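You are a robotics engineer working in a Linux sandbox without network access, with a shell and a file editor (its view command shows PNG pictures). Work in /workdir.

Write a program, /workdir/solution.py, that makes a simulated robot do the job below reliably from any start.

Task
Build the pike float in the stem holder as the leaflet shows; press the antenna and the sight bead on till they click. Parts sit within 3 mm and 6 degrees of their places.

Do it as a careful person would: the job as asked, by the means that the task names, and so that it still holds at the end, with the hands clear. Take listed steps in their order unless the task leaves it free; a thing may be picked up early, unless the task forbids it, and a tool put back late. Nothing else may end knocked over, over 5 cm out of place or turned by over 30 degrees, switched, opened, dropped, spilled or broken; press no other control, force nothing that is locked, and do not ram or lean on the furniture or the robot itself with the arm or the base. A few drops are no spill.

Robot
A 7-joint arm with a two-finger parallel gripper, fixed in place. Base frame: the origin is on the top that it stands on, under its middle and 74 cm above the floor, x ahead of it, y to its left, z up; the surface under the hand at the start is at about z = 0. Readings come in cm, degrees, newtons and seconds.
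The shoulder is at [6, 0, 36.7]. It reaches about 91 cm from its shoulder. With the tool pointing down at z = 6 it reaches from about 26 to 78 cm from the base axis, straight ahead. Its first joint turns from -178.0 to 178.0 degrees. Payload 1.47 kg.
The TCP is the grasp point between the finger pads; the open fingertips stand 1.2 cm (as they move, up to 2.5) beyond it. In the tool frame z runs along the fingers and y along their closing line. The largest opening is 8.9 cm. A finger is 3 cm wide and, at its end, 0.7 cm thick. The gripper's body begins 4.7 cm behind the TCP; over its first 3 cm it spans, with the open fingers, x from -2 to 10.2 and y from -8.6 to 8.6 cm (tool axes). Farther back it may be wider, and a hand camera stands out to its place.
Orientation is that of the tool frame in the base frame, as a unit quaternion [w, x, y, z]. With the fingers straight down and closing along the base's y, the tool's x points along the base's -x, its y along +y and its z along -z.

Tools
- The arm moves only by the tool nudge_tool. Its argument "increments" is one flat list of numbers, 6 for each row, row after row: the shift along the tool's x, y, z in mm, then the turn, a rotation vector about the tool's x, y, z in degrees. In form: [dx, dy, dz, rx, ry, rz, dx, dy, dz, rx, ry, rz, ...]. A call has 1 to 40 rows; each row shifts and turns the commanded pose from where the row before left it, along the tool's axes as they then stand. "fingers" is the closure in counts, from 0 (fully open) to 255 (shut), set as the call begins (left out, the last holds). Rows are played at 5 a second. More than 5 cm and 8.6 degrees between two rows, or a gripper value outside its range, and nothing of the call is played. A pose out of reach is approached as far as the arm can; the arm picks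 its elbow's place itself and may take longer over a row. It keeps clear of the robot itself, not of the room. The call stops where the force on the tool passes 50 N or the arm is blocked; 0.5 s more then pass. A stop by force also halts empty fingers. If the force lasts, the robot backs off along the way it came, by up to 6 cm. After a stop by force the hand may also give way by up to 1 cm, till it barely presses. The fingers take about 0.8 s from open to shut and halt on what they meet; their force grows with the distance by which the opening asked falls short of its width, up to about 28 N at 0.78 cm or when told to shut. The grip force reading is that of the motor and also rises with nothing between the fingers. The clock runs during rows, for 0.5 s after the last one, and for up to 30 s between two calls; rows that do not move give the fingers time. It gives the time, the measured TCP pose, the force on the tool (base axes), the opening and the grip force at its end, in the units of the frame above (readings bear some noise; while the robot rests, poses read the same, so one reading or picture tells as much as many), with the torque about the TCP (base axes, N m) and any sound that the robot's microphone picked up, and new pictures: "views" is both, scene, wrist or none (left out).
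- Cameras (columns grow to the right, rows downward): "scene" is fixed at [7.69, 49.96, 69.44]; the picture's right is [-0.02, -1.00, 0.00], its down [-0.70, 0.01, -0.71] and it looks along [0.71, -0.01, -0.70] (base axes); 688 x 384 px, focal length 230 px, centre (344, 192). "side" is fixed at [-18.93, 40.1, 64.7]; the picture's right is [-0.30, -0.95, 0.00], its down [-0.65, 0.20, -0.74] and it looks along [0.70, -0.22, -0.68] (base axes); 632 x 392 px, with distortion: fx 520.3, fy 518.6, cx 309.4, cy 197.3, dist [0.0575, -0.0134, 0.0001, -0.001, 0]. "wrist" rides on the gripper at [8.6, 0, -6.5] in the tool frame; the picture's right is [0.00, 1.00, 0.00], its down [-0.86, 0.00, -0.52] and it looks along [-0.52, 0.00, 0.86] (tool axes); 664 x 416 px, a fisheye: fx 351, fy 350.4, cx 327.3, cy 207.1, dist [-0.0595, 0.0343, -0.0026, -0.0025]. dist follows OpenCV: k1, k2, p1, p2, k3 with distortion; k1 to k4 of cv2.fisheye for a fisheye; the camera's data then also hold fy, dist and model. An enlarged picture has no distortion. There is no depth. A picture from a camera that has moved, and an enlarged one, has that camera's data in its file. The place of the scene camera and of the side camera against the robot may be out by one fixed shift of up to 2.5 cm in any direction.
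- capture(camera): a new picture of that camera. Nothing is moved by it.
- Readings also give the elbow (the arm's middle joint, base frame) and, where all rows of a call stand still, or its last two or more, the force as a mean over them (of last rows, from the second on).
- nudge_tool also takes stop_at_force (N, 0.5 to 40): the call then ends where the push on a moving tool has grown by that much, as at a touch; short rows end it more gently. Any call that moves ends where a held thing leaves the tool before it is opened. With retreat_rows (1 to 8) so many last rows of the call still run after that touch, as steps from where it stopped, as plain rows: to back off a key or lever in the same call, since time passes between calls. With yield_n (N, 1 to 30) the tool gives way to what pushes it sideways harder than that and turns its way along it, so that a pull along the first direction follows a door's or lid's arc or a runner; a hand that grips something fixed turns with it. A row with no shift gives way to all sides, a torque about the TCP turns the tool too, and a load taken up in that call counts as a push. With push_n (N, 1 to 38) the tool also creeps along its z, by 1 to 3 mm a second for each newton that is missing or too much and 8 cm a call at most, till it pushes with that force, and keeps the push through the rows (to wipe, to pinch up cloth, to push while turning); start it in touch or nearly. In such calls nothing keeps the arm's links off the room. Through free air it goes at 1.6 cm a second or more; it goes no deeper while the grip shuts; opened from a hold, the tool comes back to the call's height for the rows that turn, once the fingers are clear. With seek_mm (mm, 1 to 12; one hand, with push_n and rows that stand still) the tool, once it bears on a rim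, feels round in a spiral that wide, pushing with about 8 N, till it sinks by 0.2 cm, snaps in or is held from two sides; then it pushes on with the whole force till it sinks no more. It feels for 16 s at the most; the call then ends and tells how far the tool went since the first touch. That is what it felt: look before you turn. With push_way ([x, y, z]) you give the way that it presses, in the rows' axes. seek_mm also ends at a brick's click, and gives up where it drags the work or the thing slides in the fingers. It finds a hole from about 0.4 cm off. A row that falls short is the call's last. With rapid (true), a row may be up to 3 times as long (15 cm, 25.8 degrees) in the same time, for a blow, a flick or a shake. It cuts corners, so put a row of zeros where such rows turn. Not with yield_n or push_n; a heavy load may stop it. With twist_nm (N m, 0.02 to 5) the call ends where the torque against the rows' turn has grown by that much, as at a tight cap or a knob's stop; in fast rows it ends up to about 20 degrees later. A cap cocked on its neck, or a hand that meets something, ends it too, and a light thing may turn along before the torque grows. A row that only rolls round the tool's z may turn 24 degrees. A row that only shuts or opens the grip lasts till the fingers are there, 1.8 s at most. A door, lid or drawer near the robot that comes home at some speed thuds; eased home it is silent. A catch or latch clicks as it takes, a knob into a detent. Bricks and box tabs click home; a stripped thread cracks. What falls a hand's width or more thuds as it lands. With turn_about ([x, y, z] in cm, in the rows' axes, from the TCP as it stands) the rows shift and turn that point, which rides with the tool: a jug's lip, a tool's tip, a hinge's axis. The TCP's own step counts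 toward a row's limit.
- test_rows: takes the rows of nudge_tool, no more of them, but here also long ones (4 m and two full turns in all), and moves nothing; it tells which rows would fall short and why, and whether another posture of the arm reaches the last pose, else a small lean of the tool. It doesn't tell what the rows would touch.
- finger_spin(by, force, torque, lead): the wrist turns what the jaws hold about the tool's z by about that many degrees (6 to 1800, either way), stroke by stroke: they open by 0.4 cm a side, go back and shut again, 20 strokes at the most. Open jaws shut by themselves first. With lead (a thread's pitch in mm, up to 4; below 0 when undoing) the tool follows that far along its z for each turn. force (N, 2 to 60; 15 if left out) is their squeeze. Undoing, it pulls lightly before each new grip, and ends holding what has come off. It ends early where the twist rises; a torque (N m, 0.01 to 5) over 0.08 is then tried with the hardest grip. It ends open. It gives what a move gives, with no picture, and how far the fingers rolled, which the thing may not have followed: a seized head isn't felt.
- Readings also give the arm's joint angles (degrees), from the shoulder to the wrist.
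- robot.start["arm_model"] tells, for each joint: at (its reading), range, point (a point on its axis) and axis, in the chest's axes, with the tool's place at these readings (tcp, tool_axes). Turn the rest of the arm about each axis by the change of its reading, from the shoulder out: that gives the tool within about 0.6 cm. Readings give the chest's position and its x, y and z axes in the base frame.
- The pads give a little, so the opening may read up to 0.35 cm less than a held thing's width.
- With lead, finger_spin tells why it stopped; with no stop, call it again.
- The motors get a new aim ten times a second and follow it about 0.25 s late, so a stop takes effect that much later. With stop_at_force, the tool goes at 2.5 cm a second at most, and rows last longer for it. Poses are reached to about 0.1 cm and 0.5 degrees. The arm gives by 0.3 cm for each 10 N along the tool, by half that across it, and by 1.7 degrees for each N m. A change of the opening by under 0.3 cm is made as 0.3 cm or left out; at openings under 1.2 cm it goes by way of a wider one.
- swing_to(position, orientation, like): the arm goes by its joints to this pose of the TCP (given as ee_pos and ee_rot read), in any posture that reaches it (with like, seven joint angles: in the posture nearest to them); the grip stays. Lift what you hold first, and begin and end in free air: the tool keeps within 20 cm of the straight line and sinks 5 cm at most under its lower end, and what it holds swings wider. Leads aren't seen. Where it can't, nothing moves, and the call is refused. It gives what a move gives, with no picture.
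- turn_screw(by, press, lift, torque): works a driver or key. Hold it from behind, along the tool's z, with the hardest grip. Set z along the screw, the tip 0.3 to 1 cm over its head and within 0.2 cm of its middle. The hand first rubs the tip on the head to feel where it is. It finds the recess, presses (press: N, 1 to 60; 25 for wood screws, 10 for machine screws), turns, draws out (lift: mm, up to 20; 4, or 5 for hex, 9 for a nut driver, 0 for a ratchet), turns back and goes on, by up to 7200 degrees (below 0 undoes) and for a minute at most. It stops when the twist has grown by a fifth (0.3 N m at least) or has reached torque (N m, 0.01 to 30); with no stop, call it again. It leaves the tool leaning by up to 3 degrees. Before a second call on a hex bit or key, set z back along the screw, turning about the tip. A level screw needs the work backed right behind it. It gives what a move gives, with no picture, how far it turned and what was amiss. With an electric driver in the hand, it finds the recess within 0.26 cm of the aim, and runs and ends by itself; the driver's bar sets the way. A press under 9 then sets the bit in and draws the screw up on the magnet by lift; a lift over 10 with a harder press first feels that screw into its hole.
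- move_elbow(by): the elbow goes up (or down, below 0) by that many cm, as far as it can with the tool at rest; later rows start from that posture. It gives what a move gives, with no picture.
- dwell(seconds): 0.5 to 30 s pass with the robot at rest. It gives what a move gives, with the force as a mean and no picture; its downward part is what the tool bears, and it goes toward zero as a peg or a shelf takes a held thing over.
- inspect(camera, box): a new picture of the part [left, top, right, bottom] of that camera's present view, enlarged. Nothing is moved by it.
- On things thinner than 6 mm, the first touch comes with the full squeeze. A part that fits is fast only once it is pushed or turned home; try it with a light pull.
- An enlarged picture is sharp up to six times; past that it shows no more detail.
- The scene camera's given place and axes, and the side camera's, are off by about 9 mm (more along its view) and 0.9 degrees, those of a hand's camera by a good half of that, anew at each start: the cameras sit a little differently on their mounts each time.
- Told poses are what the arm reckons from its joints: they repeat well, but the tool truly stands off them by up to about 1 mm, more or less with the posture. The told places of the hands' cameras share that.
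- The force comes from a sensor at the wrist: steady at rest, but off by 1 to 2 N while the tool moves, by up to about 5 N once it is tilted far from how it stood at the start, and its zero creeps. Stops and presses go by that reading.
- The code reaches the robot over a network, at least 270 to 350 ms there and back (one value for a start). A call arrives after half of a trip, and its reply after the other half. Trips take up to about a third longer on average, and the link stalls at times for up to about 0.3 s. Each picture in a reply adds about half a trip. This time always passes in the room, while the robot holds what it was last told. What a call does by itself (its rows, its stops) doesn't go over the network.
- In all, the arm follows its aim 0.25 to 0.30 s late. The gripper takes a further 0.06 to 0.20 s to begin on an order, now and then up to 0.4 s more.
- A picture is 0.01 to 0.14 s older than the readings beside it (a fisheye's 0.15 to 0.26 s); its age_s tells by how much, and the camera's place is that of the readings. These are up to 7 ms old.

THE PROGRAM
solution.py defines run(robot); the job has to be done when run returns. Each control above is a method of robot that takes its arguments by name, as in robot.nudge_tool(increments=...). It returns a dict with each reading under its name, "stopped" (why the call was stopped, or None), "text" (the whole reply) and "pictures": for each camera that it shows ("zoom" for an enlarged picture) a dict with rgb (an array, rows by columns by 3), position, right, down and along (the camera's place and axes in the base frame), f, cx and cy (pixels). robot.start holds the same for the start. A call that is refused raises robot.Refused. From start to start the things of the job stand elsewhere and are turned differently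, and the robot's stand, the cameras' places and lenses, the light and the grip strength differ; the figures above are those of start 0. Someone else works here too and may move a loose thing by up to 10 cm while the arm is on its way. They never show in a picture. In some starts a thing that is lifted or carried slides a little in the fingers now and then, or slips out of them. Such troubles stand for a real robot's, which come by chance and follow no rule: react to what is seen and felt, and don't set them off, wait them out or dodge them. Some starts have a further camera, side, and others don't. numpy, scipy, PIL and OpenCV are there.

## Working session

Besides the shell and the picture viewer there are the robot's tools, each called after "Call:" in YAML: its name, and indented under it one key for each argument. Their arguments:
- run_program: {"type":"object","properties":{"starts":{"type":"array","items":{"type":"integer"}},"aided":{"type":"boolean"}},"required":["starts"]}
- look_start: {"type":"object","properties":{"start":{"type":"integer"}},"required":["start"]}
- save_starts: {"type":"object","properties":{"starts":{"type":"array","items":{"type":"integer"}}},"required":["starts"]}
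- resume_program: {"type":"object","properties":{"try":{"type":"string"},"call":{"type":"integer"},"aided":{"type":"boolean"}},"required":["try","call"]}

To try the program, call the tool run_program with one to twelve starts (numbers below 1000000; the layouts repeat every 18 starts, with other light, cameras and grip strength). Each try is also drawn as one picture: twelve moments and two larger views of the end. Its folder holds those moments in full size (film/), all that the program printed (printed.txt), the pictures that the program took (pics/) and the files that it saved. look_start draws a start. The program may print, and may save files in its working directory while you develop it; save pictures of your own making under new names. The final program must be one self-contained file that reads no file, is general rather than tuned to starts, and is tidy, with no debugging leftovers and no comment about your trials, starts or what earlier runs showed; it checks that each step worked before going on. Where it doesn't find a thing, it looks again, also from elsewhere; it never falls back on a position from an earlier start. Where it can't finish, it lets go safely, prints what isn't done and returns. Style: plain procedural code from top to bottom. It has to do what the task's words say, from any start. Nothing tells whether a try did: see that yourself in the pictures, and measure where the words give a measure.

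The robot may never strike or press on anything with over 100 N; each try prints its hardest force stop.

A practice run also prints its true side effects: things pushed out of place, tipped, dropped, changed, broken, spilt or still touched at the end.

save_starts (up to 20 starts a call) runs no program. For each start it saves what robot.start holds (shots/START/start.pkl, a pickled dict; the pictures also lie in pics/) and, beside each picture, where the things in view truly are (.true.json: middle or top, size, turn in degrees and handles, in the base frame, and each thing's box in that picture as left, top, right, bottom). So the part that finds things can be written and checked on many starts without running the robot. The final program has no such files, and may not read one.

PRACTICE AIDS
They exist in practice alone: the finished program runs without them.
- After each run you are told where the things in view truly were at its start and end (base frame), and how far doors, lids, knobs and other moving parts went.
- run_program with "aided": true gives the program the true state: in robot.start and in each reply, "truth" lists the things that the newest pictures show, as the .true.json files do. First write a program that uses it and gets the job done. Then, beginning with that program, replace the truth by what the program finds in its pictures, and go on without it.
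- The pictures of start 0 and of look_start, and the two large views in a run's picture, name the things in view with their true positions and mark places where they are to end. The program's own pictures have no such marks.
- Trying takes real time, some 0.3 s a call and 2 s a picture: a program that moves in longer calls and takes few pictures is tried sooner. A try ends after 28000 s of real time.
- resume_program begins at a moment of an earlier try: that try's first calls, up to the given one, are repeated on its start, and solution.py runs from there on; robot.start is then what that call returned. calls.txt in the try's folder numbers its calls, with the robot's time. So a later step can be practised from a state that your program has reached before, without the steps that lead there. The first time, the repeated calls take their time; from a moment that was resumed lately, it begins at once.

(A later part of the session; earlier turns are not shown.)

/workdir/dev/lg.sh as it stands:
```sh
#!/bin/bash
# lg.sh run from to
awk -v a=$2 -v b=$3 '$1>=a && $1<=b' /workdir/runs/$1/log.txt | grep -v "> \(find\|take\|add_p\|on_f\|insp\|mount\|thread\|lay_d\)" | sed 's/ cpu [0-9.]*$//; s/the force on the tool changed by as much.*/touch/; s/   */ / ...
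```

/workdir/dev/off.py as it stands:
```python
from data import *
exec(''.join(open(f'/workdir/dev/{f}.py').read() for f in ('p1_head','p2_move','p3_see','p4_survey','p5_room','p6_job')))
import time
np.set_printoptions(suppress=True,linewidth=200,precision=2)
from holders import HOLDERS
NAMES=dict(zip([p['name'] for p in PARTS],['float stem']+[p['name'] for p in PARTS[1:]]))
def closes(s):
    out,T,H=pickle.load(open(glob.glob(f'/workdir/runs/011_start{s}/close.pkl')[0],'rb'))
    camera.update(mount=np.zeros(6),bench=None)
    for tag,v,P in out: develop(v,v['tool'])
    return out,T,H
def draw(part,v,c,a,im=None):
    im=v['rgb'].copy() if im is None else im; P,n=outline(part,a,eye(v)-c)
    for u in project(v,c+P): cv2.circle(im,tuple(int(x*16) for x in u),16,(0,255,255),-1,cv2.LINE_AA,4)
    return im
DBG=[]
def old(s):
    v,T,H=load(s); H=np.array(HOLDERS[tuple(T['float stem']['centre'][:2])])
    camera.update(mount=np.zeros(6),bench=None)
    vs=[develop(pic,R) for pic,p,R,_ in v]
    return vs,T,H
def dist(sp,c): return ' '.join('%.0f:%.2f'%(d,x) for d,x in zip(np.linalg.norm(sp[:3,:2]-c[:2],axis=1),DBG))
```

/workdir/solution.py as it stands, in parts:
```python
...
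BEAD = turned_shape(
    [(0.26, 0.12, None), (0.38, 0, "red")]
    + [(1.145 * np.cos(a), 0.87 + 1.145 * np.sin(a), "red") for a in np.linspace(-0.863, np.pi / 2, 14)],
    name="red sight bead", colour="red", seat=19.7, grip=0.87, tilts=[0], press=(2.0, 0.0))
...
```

```bash
cd /workdir/dev; cat p6_job.py; cat mk.sh; cat t41.py; cat x4.py
```

```text
# ---------------------------------------------------------------- finding and taking a part

def look_at(robot, point, reach, count=2):
    """Enlarged pictures of a point from different sides that give a free sight of it."""
    options, views = [], []
    for yaw in range(0, 360, 15):
        for short, pitch in [(10, 0), (17, 18), (25, 25)]:
            position, axes = at_height(point - short * heading(yaw), TRAVEL_HEIGHT), tool_axes(yaw, pitch)
            lens = position + axes @ camera["lens"]["position"]
            sight = room(np.linspace(point, lens, 40)[5:])
            cost = 0.1 * pitch - 3 * min(sight, 2.5) - 0.3 * min(room(at_height(lens, 22)), 12)
            if level_distance(np.array([lens, position - 25 * axes[:, 2]]), world["holder"]).max() < WORK_RADIUS - 5:
                options.append((cost + 0.03 * np.linalg.norm(lens - now["position"]), position, axes, yaw))
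    rise(robot)
    while len(views) < count and (option := cheapest(options)):
        _, position, axes, yaw = option
        options = [other for other in options if abs(wrapped(other[3] - yaw)) > 35 + 10 * count]
        if swing(robot, position, axes):
            carve(capture(robot))
            views.append(zoom(robot, point, reach))
    return views


def failures_at(point):
    """The tool's axes in each of the failed tries to take the present part at this place."""
    return [axes for centre, axes in world["failures"] if np.linalg.norm(centre - point) < 1]


def find(robot, part):
    """Looks closely at the places where the part seems to be. Returns its likeliest pose, or None."""
    map_room(part)
    found, least = None, 0.42 if part is STEM or part is BELLY else 0.6
    enough = least + 0.15
    for spot in world["spots"][part["name"]]:
        views = look_at(robot, at_height(spot, min(part["height"] / 2, 5)), extent(part) + 2.5, 4 if part is BEAD else 2)
        if len(views) < 2:
            continue
        centre, axis, score = fit = match_resting(part, views, spot)
        if 0.15 < score < enough:
            centre, axis, score = max(fit, match_resting(part, views, centre), key=lambda fit: fit[2])
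        rivals = [shape for shape in LOOKALIKES if shape is not part] if part is STEEL_RING or part is COLLAR else []
        trust = score - 0.07 * len(failures_at(centre))
        if trust > least and all(match_resting(rival, views, centre)[2] < score for rival in rivals):
            least, found = trust, turn_bead(views, (centre, axis)) if part is BEAD else (centre, axis)
            world["poses"][part["name"]] = found
            if trust > enough:
                break
        else:
            world["misses"].append((part, spot))
    return found


def upright_pitch(held_axis):
    """The tool's pitch at which a held part stands upright."""
    return bearing([-held_axis[2], -held_axis[0]])


def can_mount(part, held):
    """Whether the hand can hold the part upright, with the fingers not far below it."""
    pitch = upright_pitch(held[1])
    fingers = hand_points(grip_width(part))[0]
    below = np.max((along(part, held, 0) - fingers) @ held[1])
    return -94 < pitch < 30 and abs(held[1][1]) < 0.25 and below < (1.2 if part is COLLAR else 3)


def plan_grasp(part, centre, axis):
    """The best way to take a resting part, or None: its cost, the tool's position and axes, the opening,
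    the part's pose in the hand, and whether the hand would touch something else."""
    floor = centre[2] - rest_height(part, axis)
    floor = floor if floor > 0.5 else 0
    map_room(part, floor)
    width, point, options = grip_width(part), along(part, (centre, axis), part["grip"]), []
    yaws = bearing(axis) + np.arange(0, 360, 10 if abs(axis[2]) > 0.97 or part is BEAD else 180)
    clearance = 0.17 if width > 1 else -0.03  # a thin rod is taken with the fingertips brushing the bench
    for slack in (1.4, 0.7):
        hand = hand_points(width + slack)
        for yaw in yaws:
            for pitch in (0, 12, -12, 24, -24, 34, -36, -48):
                axes = tool_axes(yaw, pitch)
                corner = np.clip(pitch / 20, -1, 1) * (point[2] - floor < 1.6)
                depth = (point[2] - floor - clearance - abs(axes[2, 0]) * (1.5 - abs(corner))) / -axes[2, 2]
                if depth < 0:
                    continue
                position = point - axes @ [corner, 0, fingertip(width) - min(depth, 1.2)]
                held = (centre - position) @ axes, axis @ axes
                if part.get("reversible") and not -130 < upright_pitch(held[1]) < 50:
                    held = held[0], -held[1]
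                tightness = crowding(hand, position - np.outer([0, 3.5, 7], axes[:, 2]), axes)
                cost = tightness + (slack < 1) + 0.002 * abs(wrapped(yaw - bearing(point - arm["base"]) - 180))
                cost += 0.08 * abs(upright_pitch(held[1])) if can_mount(part, held) else 20 - 0.3 * pitch
                cost += 20 * abs(held[1][1])
                for tried in failures_at(centre):
                    cost += 3 * max(np.trace(tried.T @ axes) - 2, 0) + 6 * (tried[:, 1] @ axes[:, 1]) ** 8
                options.append((cost, position, axes, width + slack, held, tightness > 12))
    return cheapest(options)


def holding(part):
    return abs(now["opening"] - grip_width(part) + 0.05) < 0.3


def let_go(robot):
    set_fingers(robot, now["opening"] + 1.2)
    feel(robot, -3 * now["axes"][:, 2])
    rise(robot)
    set_fingers(robot, FULL_OPENING)


def lower_round(robot, part, position):
    """Lowers the open fingers round the part. Tells whether they are deep enough to grip it.

    If they land on something low beside a tall part, they are lifted just clear of that.
    """
    if feel(robot, position - now["position"], 0.15):
        return True
    short = np.linalg.norm(position - now["position"])
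    return short < 0.25 or short < 0.9 and part["height"] > 2.5 and nudge(robot, 0.25 * UP)


def take(robot, part, plan):
    """Picks the part up, after a last look from close by. Returns its pose in the hand, or None."""
    _, position, axes, opening, held, _ = plan
    centre, axis = world["poses"][part["name"]]
    set_fingers(robot, opening)
    if travel(robot, position - 7 * axes[:, 2], axes):
        view = zoom(robot, centre, extent(part) + 1.2)
        seen, _, score = match(part, [view], [(centre, axis)], square_grid(0.6, 7), LEVEL_SHIFT)
        position = position + at_height(seen - centre, 0)
        if score > 0.2 and feel(robot, position - axes[:, 2] - now["position"]):
            bring(robot, np.zeros(3), position - axes[:, 2])
            if lower_round(robot, part, position):
                set_fingers(robot, 0)
                view = zoom(robot, seen, extent(part) + 1.2)
                gripped = match(part, [view], [(seen, axis)], square_grid(0.15, 3), LEVEL_SHIFT)
                held = ((gripped[0] if gripped[2] > 0.3 else seen) - now["position"]) @ now["axes"] * [1, 0, 1], held[1]
                if holding(part) and feel(robot, 4 * UP) and holding(part):
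                    return held
    world["failures"].append((centre, axes))
    let_go(robot)
    return None


def laying_pitch(held):
    """The tool's pitch that brings the held part as near to upright as the bench allows."""
    return np.clip(wrapped(upright_pitch(held[1]) + 50) - 50, -60, 24)


def resting_places(part, axis):
    """Places (spot, yaw) to lay down a part whose axis is as given at yaw 0.

    These are free patches of the bench. On its side the crown would roll over on to its dome, so
    it is laid with the dome against the peg board's edge.
    """
    if part is CROWN and axis[2] < 0.6 and "board" in world:
        block, peg = world["board"]
        yaws = bearing(peg - block) + np.array([-90, 90])
        return [(block + share * (peg - block) - 5.4 * heading(yaw), yaw - bearing(axis))
                for yaw in yaws for share in np.linspace(0, 1, 7)]
    spots = at_height(world["holder"], 0) + square_grid(27, 19).reshape(-1, 3)
    return [(spot, yaw) for spot in spots if room(spot) > 4 and level_distance(spot, world["holder"]) < 28
            for yaw in range(0, 360, 30)]


def lay_down(robot, part, held, pitch):
    """Lays the held part down, with the tool at this pitch, where it can be taken again."""
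    map_room(part)
    hand, options, descent = hand_points(now["opening"] + 1.2), [], None
    for spot, yaw in resting_places(part, tool_axes(0, pitch) @ held[1]):
        axes = tool_axes(yaw, pitch)
        position = spot + UP * rest_height(part, axes @ held[1]) - axes @ held[0]
        position[2] = max(position[2], -np.min(hand[0] @ axes[2]), 1.3 - np.min(hand[1] @ axes[2]))
        cost = crowding(hand, [position], axes) - min(room(spot), 10)
        options.append((cost + 0.2 * abs(level_distance(spot, arm["base"]) - 52), position, axes, spot))
    while holding(part) and (option := cheapest(options)):
        _, position, axes, spot = option
        options = [other for other in options if level_distance(other[3], spot) > 8 or other[2][:, 1] @ axes[:, 1] < 0.7]
        if travel(robot, position + UP, axes):
            bring(robot, np.zeros(3), position + UP)
            world["spots"][part["name"]], descent = [spot], 1.4
            break
    if holding(part):
        feel(robot, -(descent or now["position"][2]) * UP, 0.1)
    let_go(robot)


def move_aside(robot, part):
    pose = find(robot, part)
    plan = pose and plan_grasp(part, *pose)
    held = plan and take(robot, part, plan)
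    if held:
        lay_down(robot, part, held, laying_pitch(held))


def neighbour(part):
    """A loose part that lies right beside this one, or None."""
    poses = world["poses"]
    gaps = [(np.linalg.norm(poses[other["name"]][0] - poses[part["name"]][0]) - other["radius"] - part["radius"], other)
            for other in PARTS[world["built"] + 1:] if other["name"] in poses]
    gap, other = min(gaps, key=lambda entry: entry[0], default=(np.inf, None))
    return other if gap < 2 else None


# ---------------------------------------------------------------- putting a part on

def receiver(part):
    """The shape that the part goes onto or into, and the height of that shape's top."""
    if part is STEM:
        return HOLE, HOLDER_TOP
    if part is BEAD:
        return ANTENNA, ANTENNA["seat"] + ANTENNA["height"]
    return STEM_TIP, STEM["seat"] + STEM["height"]


def inspect_held(robot, part, held):
    """The part's pose in the hand, measured anew if it has plainly slid between the fingers."""
    centre, axis = now["position"] + now["axes"] @ held[0], now["axes"] @ held[1]
    views = [zoom(robot, centre, extent(part) + 1.2)]
    offsets = square_grid(0.9, 13) @ now["axes"].T[[0, 2, 1]]
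    still = match(part, views, [(centre, axis)], square_grid(0.15, 3), LEVEL_SHIFT)
    slid = match(part, views, [(centre, axis)], offsets, [1, 1, 1, 6])
    if slid[2] < 0.4 or np.linalg.norm(still[0] - centre) < 0.12 and still[2] > slid[2] - 0.2:
        return held
    return (slid[0] - now["position"]) @ now["axes"], slid[1] @ now["axes"]


def viewing_places(part, held, target, axes):
    """Two positions of the loaded hand from which the camera sees the target past the fingers."""
    ahead = held[0][2] + rest_height(part, -held[1]) + 4.5
    places = [target - axes @ [3, side, ahead] for side in (-4, 4)]
    lowest = HOLDER_TOP + 3.5 - (axes @ along(part, held, 0))[2]
    return [at_height(place, max(place[2], lowest)) for place in places]


def plan_mount(part, held, target):
    """The tool's axes that hold the part upright and keep the hand clearest at the holder, or None."""
    map_room(part)
    body, options = hand_points(now["opening"] + 1.2)[1], []
    for turned in range(30, 331, 15):
        axes = tool_axes(bearing(target - arm["base"]) + turned, upright_pitch(held[1]))
        position, places = target - axes @ along(part, held, 0), viewing_places(part, held, target, axes)
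        postures = [posture(place, axes) for place in places + [position, position - 4 * UP]]
        if all(joints is not None for joints in postures) and reachable(places[0], axes):
            cost = crowding((body, body), places + [position], axes) + 0.01 * abs(turned - 180)
            options.append((cost + 0.2 * max(max(joints[3] for joints in postures) - 145, 0), position, axes))
    option = cheapest(options)
    return option and option[2]


def thread(robot, part, held, target):
    """Sets the part's underside on the target, trying places around it until the part slides on."""
    mouth = along(part, held, 0)
    around_it = [0.18 * heading(angle) for angle in range(0, 360, 60)] + [0.36 * heading(angle) for angle in range(0, 360, 30)]
    for offset in [np.zeros(3)] + around_it:
        bring(robot, mouth, target + offset + 0.4 * UP)
        feel(robot, -1.1 * UP, 0.1)
        if not holding(part):
            return False
        depth = target[2] - (now["position"] + now["axes"] @ mouth)[2]
        if depth > 0.45:
            return True
        nudge(robot, UP * (depth + 0.5))
    return False


def mount(robot, part, held):
    """Puts the held part on the float and lets go. Tells whether it got that far."""
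    shape, top = receiver(part)
    target = at_height(world["holder"], top)
    axes = plan_mount(part, held, target)
    if axes is None:
        return False
    first, second = viewing_places(part, held, target, axes)
    if not travel(robot, first, axes) or not holding(part):
        return False
    views = [zoom(robot, target, shape["height"] + 2)]
    if not feel(robot, second - now["position"], 1.0):
        return False
    views.append(zoom(robot, target, shape["height"] + 2))
    pose = target - UP * shape["height"] / 2, UP
    *pose, score = match(shape, views, [pose], square_grid(1.2, 25), [1, 1, 0.05, 1])
    seen = along(shape, pose, shape["height"])
    if score > 0.4 and level_distance(seen, target) < 0.45:
        target = seen
    held = inspect_held(robot, part, held)
    axes = turn(np.degrees(np.cross(axes @ held[1], UP))) @ axes
    adjust(robot, now["position"], axes)
    above = target - axes @ along(part, held, 0) + 1.5 * UP
    if above[2] > now["position"][2]:
        nudge(robot, at_height(now["position"], above[2]) - now["position"])
    feel(robot, at_height(above, now["position"][2]) - now["position"], 1.0)
    feel(robot, above - now["position"])
    if not thread(robot, part, held, target):
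        return False
    lowest = part["seat"] - 0.4 - (axes @ along(part, held, 0))[2]
    feel(robot, UP * (max(lowest, STEM["seat"] + STEM["height"] - 4.2) - now["position"][2]), 0.15)
    let_go(robot)
    return True


def on_float(robot, part):
    """Looks for the part on the float. Returns its pose there, or None."""
    map_room(part)
    seat, axis = seated_pose(part)
    views = look_at(robot, seat, extent(part) + 2)
    if not views:
        return None
    centre, axis, score = match(part, views, [(seat, axis)], square_grid(0.8, 9), [1, 1, 1, 2])
    return (centre, axis) if score > 0.33 and abs(centre[2] - seat[2]) < 0.35 else None


def press(robot):
    """Presses straight down, harder step by step, until there is a click; then takes the load off."""
    start, given = now["position"], np.zeros(3)
    while not now["clicked"] and np.linalg.norm(now["force"]) < 42 and given[2] > -6:
        shift = at_height(0.8 * (start - now["position"]), -0.25)
        given += shift
        if not nudge(robot, shift):
            return
    nudge(robot, -given)


def press_home(robot, part, pose):
    """Presses the part on with the fingertips, shut round the antenna's pin to keep it straight.

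    Tells whether it clicked.
    """
    height, opening = part["press"]
    for turned in (180, 120, 240, 150):
        if now["clicked"] or pose is None:
            break
        touch = along(part, pose, height) + UP * fingertip(opening)
        set_fingers(robot, opening)
        if travel(robot, touch + 1.3 * UP, tool_axes(bearing(touch - arm["base"]) + turned)):
            bring(robot, np.zeros(3), touch + 1.3 * UP)
            if not feel(robot, -1.9 * UP, 0.1) and abs(now["position"][2] - touch[2]) < 0.45:
                nudge(robot, -0.15 * UP)
                set_fingers(robot, 0)
                press(robot)
        let_go(robot)
        pose = on_float(robot, part)
    return now["clicked"] and pose is not None


def add_part(robot, part):
    """Finds, takes and mounts one part, starting over where a step fails. Tells whether it is on."""
    world["failures"], now["clicked"] = [], False
    laid_down = False
    for attempt in range(14):
        if attempt and not laid_down:
            survey_again(robot, part, attempt)
        pose = find(robot, part)
        plan = pose and plan_grasp(part, *pose)
        if plan and plan[-1] and attempt < 4 and neighbour(part):
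            move_aside(robot, neighbour(part))
            laid_down = False
            continue
        held = plan and take(robot, part, plan)
        mounted = held and can_mount(part, held) and mount(robot, part, held)
        laid_down = held and not mounted and holding(part)
        if laid_down:
            hole_unseen = part is BEAD and pose[1][2] > 0.99
            lay_down(robot, part, held, -60 if hole_unseen else laying_pitch(held))
        elif held and not mounted:
            let_go(robot)
        if (mounted or attempt and not pose) and (pose := on_float(robot, part)):
            return "press" not in part or press_home(robot, part, pose)
    return False


def run(robot):
    note(robot.start)
    learn_arm(robot.start)
    learn_camera(robot.start)
    world.clear()
    world.update(built=0, misses=[])
    if find_holder(robot):
        build(robot)
    rise(robot)
    if world["built"] < len(PARTS):
        print("Not put on:", ", ".join(part["name"] for part in PARTS[world["built"]:]))


def build(robot):
    while world["built"] < len(PARTS) and add_part(robot, PARTS[world["built"]]):
        world["built"] += 1
#!/bin/bash
cd /workdir/dev
cat p1_head.py p2_move.py p3_see.py p4_survey.py p5_room.py p6_job.py > ../solution.py
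if [ "$1" != final ]; then cat hook.py >> ../solution.py; fi
python3 -c "import ast;ast.parse(open('/workdir/solution.py').read())" && wc -l ../solution.py
import os; os.environ['OMP_NUM_THREADS']='1'
exec(open('rv.py').read())
cv2.setNumThreads(1)
import sys,multiprocessing as mp
BY={p['name']:p for p in PARTS}
def finds(d):
    stack=[];out=[];last=None
    for l in open(d+'/log.txt'):
        m=re.match(r'\s*(\d+)\s+[\d.]+\s+([<>]) (\w+)(.*)',l)
        if not m: continue
        if m[2]=='>': stack.append((m[3],m[4].strip())); continue
        if stack and stack[-1][0]==m[3]: stack.pop(); continue
        if m[3]=='match' and stack and stack[-1][0]=='find' and int(m[1])!=last:
            k=re.search(r'match (.*?) \(\[(.*?)\], \[(.*?)\], ([\d.]+)\)( TRUE (\[.*?\]) tilt (\d+))?',l)
            if k and k[6]: out.append((int(m[1]),k[1],np.array(k[2].split(),float),float(k[4]),np.array(eval(k[6])),int(k[7]))); last=int(m[1])
    return out
def job(d):
    V=runviews(d); res=[]; STAT=[]
    st=sorted(glob.glob(d+'/state_*.pkl'))
    w=pickle.load(open(st[0],'rb'))[0]
    if 'board' in w: world['board']=w['board']
    for call,name,c0,s0,tc,tt in finds(d):
        part=BY[name]
        if ONLY and not any(o in name for o in ONLY): continue
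        vs=[dv(e) for e in [e for e in V if e[0]<=call and e[1].get('model')!='fisheye'][-(4 if part is BEAD else 2):]]
        h=min(part['height']/2,5)
        def aim(v):
            H,W=v['rgb'].shape[:2]; r=np.array(v['along'])+np.array(v['right'])*(W/2-v['cx'])/v['f']+np.array(v['down'])*(H/2-v['cy'])/v['f']
            r=turn(v['tool']@camera['mount'][3:])@r
            return at_height(eye(v)+r*(h-eye(v)[2])/r[2],0)
        spot=aim(vs[-1]); vs=[v for v in vs if level_distance(aim(v),spot)<3]; spot=np.mean([aim(v) for v in vs],0)
        if len(vs)<2: continue
        t=time.process_time(); c,a,s=fit=match_resting(part,vs,spot)
        if 0.15<s<(0.57 if part is STEM or part is BELLY else 0.75): c,a,s=max(fit,match_resting(part,vs,c),key=lambda f:f[2])
        riv=max([match_resting(r,vs,c)[2] for r in LOOKALIKES if r is not part]) if (part is STEEL_RING or part is COLLAR) and s>.5 else 0
        e=np.linalg.norm(c-tc); e0=np.linalg.norm(c0-tc); STAT.append((name,e<.5,s,riv))
        if (e<.5 and (s<.72 or riv>s-.1)) or (e>=.5 and (s>.45 and riv<s or e0<.5)): res.append('%s %4d %-16s spot off %4.1f | old err %4.1f s %.2f | new err %4.1f s %.2f tilt %3.0f true %3d riv %.2f cpu %.0f'%(d[14:],call,name,level_distance(spot,tc),np.linalg.norm(c0-tc),s0,np.linalg.norm(c-tc),s,np.degrees(np.arccos(a[2])),tt,riv,time.process_time()-t))
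    return res,STAT
ONLY=sys.argv[2].split(',') if len(sys.argv)>2 else None
ds=sum([sorted(glob.glob('/workdir/runs/%s*'%a)) for a in sys.argv[1].split(',')],[])
ALL=[]
with mp.Pool(2) as p:
    for r,st in p.imap(job,[d for d in ds if '019_start5' not in d]):
        ALL+=st
        if r: print('\n'.join(r[:3]),flush=True)
for n in sorted({a[0] for a in ALL}):
    t=sorted(a[2] for a in ALL if a[0]==n and a[1]); f=sorted(a[2] for a in ALL if a[0]==n and not a[1] and a[3]<a[2])
    print(n,'true',len(t),np.round(t[:4],2),'median %.2f'%np.median(t),'false',len(f),np.round(f[-4:],2))

_can, _lay, _mount, _add = can_mount, laying_pitch, mount, add_part
_X = dict(first=False, mode=None)
def can_mount(part, held): return False if _X["first"] and _X["mode"] == "turn" else _can(part, held)
def laying_pitch(held):
    if _X["first"] and _X["mode"] == "turn":
        _X["first"] = False; return -60
    return _lay(held)
def mount(robot, part, held):
    if _X["first"] and _X["mode"] == "drop":
        _X["first"] = False
        rise(robot); s = (0.37 * (world["built"] + 1) + abs(robot.start["ee_pos"][1])) % 1
        nudge(robot, at_height(world["holder"] - now["position"], 0) * 0.7 * s)
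        nudge(robot, at_height(unit(world["holder"] - now["position"]), 0) * 4, step=1.0, fingers=0)
        note(robot.dwell(seconds=3)); capture(robot)
        print("dropped", part["name"], _true(part))
        return False
    return _mount(robot, part, held)
def add_part(robot, part):
    _X["first"] = True
    return _add(robot, part)
_run0 = _run
def _run(robot):
    _X["mode"] = _MODES.get(robot.start["ee_pos"][0], "drop"); print("mode", _X["mode"])
    _run0(robot)
_MODES = {39.33: 'turn', 44.53: 'turn'}
```

```bash
cd /workdir/dev; cat rv.py | head -60; timeout 550 python3 t41.py 022,023,024 bead 2>&1 | tail -20
```

```text
exec(open('/workdir/dev/off.py').read())
def runviews(d):
    V,cam,H=pickle.load(open(d+'/views.pkl','rb'))
    camera.update(cam); world['misses']=[]; world['holder']=H
    return V
def dv(e):
    call,meta,png,tool,pos,T=e
    return develop(dict(meta,rgb=cv2.imdecode(png,1)),tool)
def logcalls(d,pat): return [(int(l.split()[0]),l) for l in open(d+'/log.txt') if pat in l]
022_start7 1389 red sight bead   spot off  0.3 | old err  0.3 s 0.95 | new err  0.3 s 0.42 tilt   0 true 128 riv 0.00 cpu 1
022_start7 1424 red sight bead   spot off  0.4 | old err  0.4 s 0.93 | new err  0.4 s 0.46 tilt   0 true 142 riv 0.00 cpu 1
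022_start7 1450 red sight bead   spot off  1.2 | old err  0.3 s 0.93 | new err  0.3 s 0.38 tilt   0 true 146 riv 0.00 cpu 1
red sight bead true 17 [0.38 0.42 0.46 0.75] median 0.90 false 1 [0.12]
```

```bash
cd /workdir/dev; grep -n "red sight" ../runs/022_start7/log.txt | grep -E "^[0-9]+: *1(38[5-9]|39[0-2]|42[2-6])" | cut -c1-230; cat t45.py
```

```text
1679:1389 3012.4     < match red sight bead ([58.02  2.44  1.22], [-0. -0.  1.], 0.95) TRUE [58.1, 2.3, 1.0] tilt 128 cpu 0.3
1681:1389 3012.4   < plan_grasp red sight bead (11.95, [57.95  2.6   3.12], R(yaw -68 pitch 34.0), 3.68, ([ 0.96 -0.    1.91], [-0.28 -0.    0.96]), False) TRUE [58.1, 2.3, 1.0] tilt 128 cpu 0.6
1682:1389 3012.4   > take  red sight bead (11.95, [57.95  2.6   3.12], R(yaw -68 pitch 34.0), 3.68, ([ 0.96 -0.    1.91], [-0.28 -0.    0.96]), False)
1719:1424 3098.0     < match red sight bead ([57.74  2.12  1.22], [-0. -0.  1.], 0.93) TRUE [57.9, 2.1, 0.9] tilt 142 cpu 0.3
1721:1424 3098.0   < plan_grasp red sight bead (12.05, [57.56  2.17  3.12], R(yaw -15 pitch 34.0), 3.68, ([0.99 0.   1.94], [-0.04 -0.    1.  ]), False) TRUE [57.9, 2.1, 0.9] tilt 142 cpu 0.6
1722:1424 3098.0   > take  red sight bead (12.05, [57.56  2.17  3.12], R(yaw -15 pitch 34.0), 3.68, ([0.99 0.   1.94], [-0.04 -0.    1.  ]), False)
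exec(open('rv.py').read())
import sys
rows=[]
for a in sys.argv[1:]:
    r,call,name=a.split(':'); call=int(call); part=[p for p in PARTS if name in p['name']][0]
    V=runviews('/workdir/runs/'+r)
    es=[e for e in V if e[0]<=call and e[1].get('model')!='fisheye'][-2:]; vs=[dv(e) for e in es]
    T=[e for e in V if e[0]<=call][-1][5][NAMES[part['name']]]
    c,ax,s=match_resting(part,vs,at_height(np.array(T['centre']),0)+[.3,.3,0]); print(a,c,ax,round(s,2),T['centre'],T['tilt'])
    row=[]
    for v in vs:
        im=draw(part,v,c,ax); u=project(v,np.array(T['centre'])).astype(int); h=int((extent(part)+.8)/pixel_size(v,c))
        im=np.pad(im,((h,h),(h,h),(0,0)))[u[1]:u[1]+2*h,u[0]:u[0]+2*h]
        row.append(cv2.resize(im,(300,300)))
    rows.append(np.vstack(row))
cv2.imwrite('a.png',np.hstack(rows)[...,::-1])
```

```bash
cd /workdir/dev; grep -c "4 if part is BEAD" ../runs/022_start7/solution.py; sed -n 1672,1680p ../runs/022_start7/log.txt | cut -c1-160; python3 t45.py 022_start7:1389:bead 022_start7:1424:bead 022_start7:1450:bead
```

```text
1
1381 2996.0     - nudge [58.31, 7.47, 29.01] F [0.6, 1.0, 1.8] op 3.39  
1382 2997.7     - nudge [58.32, 7.52, 28.96] F [0.7, 1.0, 1.7] op 8.85  
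1382 2997.7   < lay_down  None TRUE [58.1, 2.3, 1.0] tilt 128 cpu 0.7
1382 2997.7   > find  red sight bead
1383 3001.1     - nudge [58.36, 7.54, 29.03] F [0.3, 1.0, 1.8] op 8.85  
1384 3005.5     - swing [58.47, 12.75, 28.93] F [0.6, 1.2, 1.3] op 8.85  
1387 3012.4     - swing [48.83, 0.11, 28.99] F [0.4, 1.1, 1.3] op 8.85  
1389 3012.4     < match red sight bead ([58.02  2.44  1.22], [-0. -0.  1.], 0.95) TRUE [58.1, 2.3, 1.0] tilt 128 cpu 0.3
1389 3012.4   < find  ([58.06  2.35  0.99], [ 0.29 -0.71 -0.64]) TRUE [58.1, 2.3, 1.0] tilt 128 cpu 1.0
022_start7:1389:bead [58.02  2.44  1.22] [-0. -0.  1.] 0.95 [58.1, 2.3, 1.0] 128
022_start7:1424:bead [57.74  2.12  1.22] [-0.  0.  1.] 0.93 [57.9, 2.1, 0.9] 142
022_start7:1450:bead [58.79  1.1   1.22] [-0. -0.  1.] 0.93 [58.8, 1.2, 0.9] 146
```

```bash
cd /workdir/dev; mkdir -p bak4; cp p*.py bak4/; cat mkx.sh; ./mkx.sh x4.py; cat hook.py | head -120
```

```text
#!/bin/bash
# mkx.sh experiment.py : builds solution.py with the experiment's _run
cd /workdir/dev
cat p1_head.py p2_move.py p3_see.py p4_survey.py p5_room.py p6_job.py hook.py $1 > ../solution.py
python3 -c "import ast;ast.parse(open('/workdir/solution.py').read())" && wc -l ../solution.py
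1365 ../solution.py


# ================================================================ DEV HOOK
import pickle as _pk, time as _tm, traceback as _tb
_LOG = open("log.txt", "w"); _DEPTH = [0]; _TRUTH = {}; _CALL = [0]; _CLOCK = [0.0]; _REC = []
np.set_printoptions(suppress=True, precision=2, linewidth=200)
def _log(*a):
    _LOG.write("%4d %6.1f " % (_CALL[0], _CLOCK[0]) + "  " * _DEPTH[0] + " ".join(str(x) for x in a) + "\n"); _LOG.flush()
def _fmt(x):
    if isinstance(x, dict): return x.get("name", "view" if "rgb" in x else "shape")
    if isinstance(x, np.ndarray):
        if x.shape == (3, 3):
            return "R(yaw %.0f pitch %.1f)" % (bearing(x[:, 1]) - 90, bearing([-x[2, 2], -x[2, 0]]))
        return str(x) if x.size <= 12 else "arr%s" % (x.shape,)
    if isinstance(x, (list, tuple)): return "(" + ", ".join(_fmt(y) for y in x[:6]) + ")"
    if isinstance(x, (float, np.floating)): return "%.2f" % x
    if isinstance(x, _Proxy): return ""
    return str(x)
def _true(part):
    t = _TRUTH.get("float stem" if part is STEM else part.get("name"))
    return "" if t is None else "TRUE %s tilt %s" % (t["centre"], t.get("tilt"))
class _Proxy:
    def __init__(s, r): s._r = r; s.start = r.start; s.Refused = r.Refused
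    def __getattr__(s, name):
        f = getattr(s._r, name)
        def g(**k):
            _CALL[0] += 1
            try: r = f(**k)
            except s._r.Refused as e:
                _log("REFUSED", name, e); raise
            _CLOCK[0] = r.get("clock", _CLOCK[0])
            for t in r.get("truth", []) or []: _TRUTH[t["name"]] = t
            if "ee_pos" in r:
                heard = [l for l in r["text"].split("\n") if not l.startswith(("clock", "ee_", "ft_force", "moment", "opening", "finger_force", "joint angles", "elbow", "joints allow", "chest", "mean force", "stopped"))]
                _log("-", name[:5], r["ee_pos"], "F", r["ft_force"], "op", r["opening"], ("STOP " + r["stopped"][:90]) if r["stopped"] else "", [h[:90] for h in heard] or "")
            return r
        return g
def _wrap(name, show=True):
    f = globals()[name]
    def g(*a, **k):
        t = _tm.process_time()
        if name == "add_part": _pk.dump(({k: v for k, v in world.items() if k not in ("room", "grid")}, camera, arm), open("state_%d_%04d.pkl" % (world["built"], _CALL[0]), "wb"))
        if show: _log(">", name, *[_fmt(x) for x in a])
        _DEPTH[0] += 1
        try: r = f(*a, **k)
        finally: _DEPTH[0] -= 1
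        part = next((x for x in a if isinstance(x, dict) and "name" in x), None)
        _log("<", name, "" if show else _fmt(a[0]) if a else "", _fmt(r), _true(part) if part else "", "cpu %.1f" % (_tm.process_time() - t))
        if name == "match" and "model" not in a[1][0] or name == "match" and a[1][0].get("model") != "fisheye":
            if a[0] is not HOLE or len(a[1]) > 1:
                ims = []
                for v in a[1]:
                    im = v["rgb"].copy(); P, _ = outline(a[0], r[1], eye(v) - r[0])
                    for u in np.clip(project(v, r[0] + P), -999, 9999): cv2.circle(im, tuple(int(x * 16) for x in u), 20, (0, 255, 255), -1, cv2.LINE_AA, 4)
                    ims.append(cv2.resize(im, (400, 400), interpolation=cv2.INTER_AREA))
                im = np.hstack(ims); cv2.putText(im, "%d %s %.2f" % (_CALL[0], _fmt(a[0]), r[2]), (4, 18), 0, 0.6, (255, 255, 255), 2)
                _REC.append(0); cv2.imwrite("m_%04d_%03d.jpg" % (_CALL[0], len(_REC)), im[..., ::-1])
        if name == "map_bench":
            for p in PARTS[world["built"]:]: _log("  spots", p["name"], _fmt([s[:2] for s in world["spots"][p["name"]]]), _fmt(world["poses"].get(p["name"])), _true(p))
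        if name in ("inspect_held", "take") and r and part:
            t = _TRUTH.get("float stem" if part is STEM else part["name"])
            if t: _log("  inhand err", (np.array(t["centre"]) - now["position"]) @ now["axes"] - r[0], "tilt", t.get("tilt"), "est %.0f" % np.degrees(np.arccos((now["axes"] @ r[1])[2])))
        if name == "calibrate": _log("  mount", camera["mount"])
        if name in ("find", "take", "mount", "on_float") and not r: print(_CALL[0], name, "failed", part["name"])
        return r
    globals()[name] = g
for _n in "find_holder study_holder survey_again find take lay_down mount thread press on_float press_home add_part inspect_held".split(): _wrap(_n)
for _n in "match calibrate holder_spot map_bench plan_grasp plan_mount".split(): _wrap(_n, False)
_develop = develop
_VIEWS = []
def develop(view, tool):
    _VIEWS.append((_CALL[0], {k: v for k, v in view.items() if k != "rgb"}, cv2.imencode(".png", view["rgb"])[1], tool, now["position"], dict(_TRUTH)))
    return _develop(view, tool)
_run = run
def run(robot):
    for t in robot.start.get("truth", []) or []: _TRUTH[t["name"]] = t
    try: _run(_Proxy(robot))
    except Exception:
        _log(_tb.format_exc()); print(_tb.format_exc()[-1200:])
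    finally:
        _pk.dump((_VIEWS, {k: camera.get(k) for k in ("mount", "bench")}, world.get("holder")), open("views.pkl", "wb"))
        print("built", world.get("built"), "calls", _CALL[0], "clock", _CLOCK[0], "cpu %.0f" % _tm.process_time())

def _restore(robot, path):
    w, c, a = _pk.load(open(path, "rb"))
    world.update(w, grid=bench_grid(w["holder"])); camera.update(c); arm.update(a)
    note(robot.dwell(seconds=0.5))
```

Call:
run_program:
  starts: [0,5,6]
  aided: true

```text
start 0: the program ran to its end; ended at 2878 s after 1255 calls; force stops 0; side effects: none; picture: runs/025_start0/film.png
truly, at the start (base frame, cm): float stem middle [24.7, 26.3, 8.6], turned -13.0 degrees; small steel ring middle [49.0, 38.9, 0.5], turned 101.0 degrees; large brass ring middle [55.2, 45.3, 0.5], turned 129.0 degrees; balsa belly middle [26.8, 15.5, 2.4], turned 158.0 degrees; black band middle [49.5, 25.9, 0.5], turned -154.0 degrees; orange crown middle [38.4, 10.9, 1.5], turned 111.0 degrees; white collar middle [35.6, 20.1, 0.5], turned 165.0 degrees; lime antenna middle [28.3, 41.9, 3.8], turned -13.0 degrees; red sight bead middle [40.9, 18.5, 1.0], turned 40.0 degrees; peg board middle [26.6, 34.3, 1.7], turned -13.0 degrees; steel spacer middle [14.5, 23.2, 0.5], turned 0.0 degrees; thumb nut middle [14.8, 30.7, 0.8], turned 0.0 degrees; steel spacer middle [9.0, 23.2, 0.5], turned 0.0 degrees; thumb nut middle [8.5, 30.7, 0.8], turned 0.0 degrees
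truly, at the end (base frame, cm): float stem middle [36.5, 26.7, 8.2], turned 165.0 degrees; small steel ring middle [36.5, 26.7, 3.7], turned 134.0 degrees; large brass ring middle [36.5, 26.7, 4.6], turned 86.0 degrees; balsa belly middle [36.5, 26.7, 7.5], turned -162.0 degrees; black band middle [36.5, 26.8, 10.3], turned 96.0 degrees; orange crown middle [36.5, 26.8, 12.3], turned 24.0 degrees; white collar middle [36.5, 26.7, 14.3], turned -64.0 degrees; lime antenna middle [36.5, 26.7, 17.7], turned 60.0 degrees; red sight bead middle [36.5, 26.7, 20.7], turned 163.0 degrees; peg board middle [26.6, 34.3, 1.7], turned -13.0 degrees; thumb nut middle [14.8, 30.7, 0.8], turned 0.0 degrees; steel spacer middle [14.5, 23.2, 0.5], turned 0.0 degrees; thumb nut middle [8.5, 30.7, 0.8], turned 0.0 degrees; steel spacer middle [9.0, 23.2, 0.5], turned 0.0 degrees; pike float leaflet middle [36.5, 58.1, 13.3], turned 0.0 degrees; mould top middle [-6.0, 38.7, 0.8], turned 0.0 degrees
mode turn
468 find failed orange crown
475 on_float failed orange crown
976 find failed red sight bead
982 on_float failed red sight bead
built 9 calls 1255 clock 2877.2 cpu 145

start 5: the program ran to its end; ended at 2263 s after 949 calls; force stops 0; side effects: none; picture: runs/025_start5/film.png
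truly, at the start (base frame, cm): float stem middle [26.4, -36.5, 8.6], turned -77.0 degrees; small steel ring middle [29.8, -72.5, 0.5], turned -105.0 degrees; large brass ring middle [18.1, -35.9, 0.5], turned -117.0 degrees; balsa belly middle [16.8, -47.8, 2.4], turned -53.0 degrees; black band middle [38.1, -63.8, 0.5], turned 150.0 degrees; orange crown middle [40.6, -45.3, 1.5], turned -97.0 degrees; white collar middle [18.2, -20.1, 0.5], turned -85.0 degrees; lime antenna middle [42.0, -32.9, 3.8], turned -77.0 degrees; red sight bead middle [23.9, -55.4, 1.0], turned -37.0 degrees; sinker mould leaflet middle [58.1, -4.0, 13.3], turned -90.0 degrees; mould top middle [38.7, -4.0, 0.8], turned -90.0 degrees; thumb nut middle [30.7, -18.5, 0.8], turned -90.0 degrees; thumb nut middle [30.7, -24.8, 0.8], turned -90.0 degrees; steel spacer middle [23.2, -19.0, 0.5], turned -90.0 degrees; steel spacer middle [23.2, -24.5, 0.5], turned -90.0 degrees; peg board middle [34.5, -34.6, 1.7], turned -77.0 degrees
truly, at the end (base frame, cm): float stem middle [26.7, -46.5, 8.2], turned 160.0 degrees; small steel ring middle [26.7, -46.6, 3.8], turned -100.0 degrees; large brass ring middle [26.7, -46.5, 4.7], turned 142.0 degrees; balsa belly middle [26.7, -46.5, 7.5], turned -46.0 degrees; black band middle [26.7, -46.5, 10.4], turned -122.0 degrees; orange crown middle [38.5, -28.3, 1.9], turned -149.0 degrees; white collar middle [18.2, -20.1, 0.5], turned -85.0 degrees; lime antenna middle [42.0, -32.9, 3.8], turned -79.0 degrees; red sight bead middle [23.9, -55.4, 1.0], turned -37.0 degrees; peg board middle [34.5, -34.6, 1.7], turned -77.0 degrees; steel spacer middle [23.2, -24.5, 0.5], turned -90.0 degrees; thumb nut middle [30.7, -24.8, 0.8], turned -90.0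 degrees; steel spacer middle [23.2, -19.0, 0.5], turned -90.0 degrees; thumb nut middle [30.7, -18.5, 0.8], turned -90.0 degrees
mode turn
79 take failed stem
222 take failed small steel ring
256 take failed small steel ring
607 find failed orange crown
613 on_float failed orange crown
635 find failed orange crown
641 on_float failed orange crown
663 find failed orange crown
669 on_float failed orange crown
691 find failed orange crown
697 on_float failed orange crown
719 find failed orange crown
725 on_float failed orange crown
747 find failed orange crown
753 on_float failed orange crown
775 find failed orange crown
781 on_float failed orange crown
803 find failed orange crown
809 on_float failed orange crown
831 find failed orange crown
837 on_float failed orange crown
859 find failed orange crown
865 on_float failed orange crown
887 find failed orange crown
893 on_float failed orange crown
915 find failed orange crown
921 on_float failed orange crown
943 find failed orange crown
949 on_float failed orange crown
Not put on: orange crown, white collar, lime antenna, red sight bead
built 5 calls 949 clock 2261.9 cpu 434

start 6: the program ran to its end; ended at 2344 s after 1151 calls; force stops 0; side effects: none; picture: runs/025_start6/film.png
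truly, at the start (base frame, cm): float stem middle [35.7, 20.6, 8.6], turned 0.0 degrees; small steel ring middle [60.1, 36.9, 0.5], turned -176.0 degrees; large brass ring middle [52.9, 37.5, 0.5], turned -179.0 degrees; balsa belly middle [52.3, 30.5, 2.4], turned -25.0 degrees; black band middle [76.8, 25.1, 0.5], turned 56.0 degrees; orange crown middle [57.4, 13.9, 1.5], turned -61.0 degrees; white collar middle [58.1, 21.1, 0.5], turned 138.0 degrees; lime antenna middle [35.8, 36.6, 3.8], turned 0.0 degrees; red sight bead middle [42.1, 7.6, 1.0], turned 113.0 degrees; blue-lidded stock jar middle [65.7, -40.0, 37.1], turned 180.0 degrees; blue jar lid middle [65.7, -40.0, 44.7], turned 180.0 degrees
truly, at the end (base frame, cm): float stem middle [46.5, 21.7, 8.2], turned 33.0 degrees; small steel ring middle [46.5, 21.7, 3.7], turned 18.0 degrees; large brass ring middle [46.5, 21.7, 4.6], turned -85.0 degrees; balsa belly middle [46.5, 21.8, 7.5], turned -59.0 degrees; black band middle [46.5, 21.8, 10.3], turned 58.0 degrees; orange crown middle [46.5, 21.7, 12.3], turned -7.0 degrees; white collar middle [46.5, 21.8, 14.3], turned 161.0 degrees; lime antenna middle [46.5, 21.7, 17.7], turned 38.0 degrees; red sight bead middle [77.7, -32.8, -16.5], turned 174.0 degrees; peg board middle [35.7, 28.9, 1.7], turned -1.0 degrees; pike float leaflet middle [48.9, 52.4, 13.3], turned 1.0 degrees; thumb nut middle [24.8, 25.7, 0.8], turned 0.0 degrees; steel spacer middle [24.5, 18.2, 0.5], turned 0.0 degrees; thumb nut middle [18.5, 25.7, 0.8], turned 0.0 degrees; steel spacer middle [19.0, 18.2, 0.5], turned 0.0 degrees
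mode drop
dropped stem TRUE [37.0, 20.8, 10.2] tilt 0
dropped small steel ring TRUE [59.2, 31.6, 0.5] tilt 180
dropped large brass ring TRUE [64.4, 18.8, 0.5] tilt 180
266 take failed large brass ring
dropped balsa belly TRUE [48.4, 33.7, 1.8] tilt 73
dropped black band TRUE [63.2, 23.4, 0.5] tilt 0
dropped orange crown TRUE [68.7, 6.7, 1.5] tilt 0
dropped white collar TRUE [57.6, 15.2, 0.7] tilt 90
dropped lime antenna TRUE [41.8, 34.5, 0.6] tilt 90
dropped red sight bead TRUE [77.7, -32.8, -16.5] tilt 123
836 find failed red sight bead
842 on_float failed red sight bead
864 find failed red sight bead
870 on_float failed red sight bead
892 find failed red sight bead
898 on_float failed red sight bead
920 find failed red sight bead
926 on_float failed red sight bead
942 find failed red sight bead
948 on_float failed red sight bead
967 find failed red sight bead
973 on_float failed red sight bead
989 find failed red sight bead
995 on_float failed red sight bead
1011 find failed red sight bead
1017 on_float failed red sight bead
1039 find failed red sight bead
1045 on_float failed red sight bead
1067 find failed red sight bead
1073 on_float failed red sight bead
1095 find failed red sight bead
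1101 on_float failed red sight bead
1123 find failed red sight bead
1129 on_float failed red sight bead
1145 find failed red sight bead
1151 on_float failed red sight bead
Not put on: red sight bead
built 8 calls 1151 clock 2342.5 cpu 246
```

```bash
cd /workdir/dev; ./lg.sh 025_start5 578 640 200 | grep -v " - " | head -50; python3 t45.py 025_start5:$(grep -m1 "< match orange crown" <(awk '$1>=590' ../runs/025_start5/log.txt) | awk '{print $1}'):crown
```

```text
 581 1376.5 < match orange crown ([ 40.55 -45.23 1.59], [0. 0. 1.], 0.94) TRUE [40.6, -45.3, 1.5] tilt 0
 581 1376.5 < find ([ 40.55 -45.23 1.59], [0. 0. 1.]) TRUE [40.6, -45.3, 1.5] tilt 0
 581 1376.5 < plan_grasp orange crown (13.13, [ 40.41 -45.47 2.99], R(yaw 61 pitch 34.0), 5.99, ([0.56 0. 1.32], [-0.56 0. -0.83]), False) TRUE [40.6, -45.3, 1.5] tilt 0
 585 1390.6 < match orange crown ([ 40.58 -45.32 1.59], [0. 0. 1.], 0.82) TRUE [40.6, -45.3, 1.5] tilt 0
 590 1399.7 < match orange crown ([ 40.5 -45.41 1.59], [0. 0. 1.], 0.73) TRUE [40.6, -45.3, 1.5] tilt 0
 591 1402.7 < take ([0.63 0. 1.29], [-0.56 0. -0.83]) TRUE [40.6, -45.3, 5.5] tilt 0
 591 1402.7 inhand err [-0.07 -0.02 0.13] tilt 0 est 0
 600 1431.3 < lay_down None TRUE [38.5, -28.3, 1.9] tilt 121
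 607 1443.4 < match orange crown ([ 43.46 -42.61 3.29], [-0.16 0.96 -0.23], 0.00) TRUE [38.5, -28.3, 1.9] tilt 121
 607 1443.4 < find None TRUE [38.5, -28.3, 1.9] tilt 121
 613 1458.7 < match orange crown ([ 26.64 -46.43 12.24], [-0. -0. 1.], 0.00) TRUE [38.5, -28.3, 1.9] tilt 121
 613 1458.7 < on_float None TRUE [38.5, -28.3, 1.9] tilt 121
 613 1458.7 > survey_again orange crown 2
 629 1485.8 < match orange crown ([ 38.59 -28.41 2.07], [ 0.28 -0.86 -0.43], 0.81) TRUE [38.5, -28.3, 1.9] tilt 121
 629 1485.8 < match orange crown ([ 38.54 -28.31 1.85], [ 0.18 -0.84 -0.51], 0.83) TRUE [38.5, -28.3, 1.9] tilt 121
 629 1485.8 < match white collar ([ 26.2 -41.65 0.07], [ 0.05 0.99 -0.11], 0.75) TRUE [18.2, -20.1, 0.5] tilt 0
 629 1485.8 < match lime antenna ([ 42.05 -32.7 3.6 ], [-0. -0. 1.], 0.87) TRUE [42.0, -32.9, 3.8] tilt 0
 629 1485.8 < match red sight bead ([ 23.82 -55.27 0.89], [-0. 0. 1.], 0.91) TRUE [23.9, -55.4, 1.0] tilt 0
 629 1485.8 < map_bench (view, view, view, view, view, view) None 
 629 1485.8 spots orange crown ([ 38.3 -28.01]) ([ 38.54 -28.31 2.03], [ 0.18 -0.84 -0.51]) TRUE [38.5, -28.3, 1.9] tilt 121
 629 1485.8 spots white collar ([ 26.8 -41.76], [ 18.05 -19.76], [ 26.8 -50.76]) ([ 26.2 -41.65 0.75], [ 0.05 0.99 -0.11]) TRUE [18.2, -20.1, 0.5] tilt 0
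 629 1485.8 spots lime antenna ([ 42.05 -32.76]) ([ 42.05 -32.7 3.6 ], [-0. -0. 1.]) TRUE [42.0, -32.9, 3.8] tilt 0
 629 1485.8 spots red sight bead ([ 24.05 -55.01]) ([ 23.82 -55.27 1.01], [-0. 0. 1.]) TRUE [23.9, -55.4, 1.0] tilt 0
 629 1485.8 < survey_again None TRUE [38.5, -28.3, 1.9] tilt 121
 635 1506.0 < match orange crown ([ 38.43 -28.3 1.99], [ 0.15 -0.85 -0.5 ], 0.65) TRUE [38.5, -28.3, 1.9] tilt 121
 635 1506.0 < match orange crown ([ 38.43 -28.3 1.99], [ 0.15 -0.85 -0.5 ], 0.66) TRUE [38.5, -28.3, 1.9] tilt 121
 635 1506.0 < match orange crown ([ 38.43 -28.3 1.99], [ 0.15 -0.85 -0.5 ], 0.65) TRUE [38.5, -28.3, 1.9] tilt 121
 635 1506.0 < match orange crown ([ 38.43 -28.3 1.99], [ 0.15 -0.85 -0.5 ], 0.66) TRUE [38.5, -28.3, 1.9] tilt 121
 635 1506.0 < find None TRUE [38.5, -28.3, 1.9] tilt 121
025_start5:590:crown [ 40.61 -45.26   1.54] [-0. -0.  1.] 0.8 [40.6, -45.3, 1.5] 0
```

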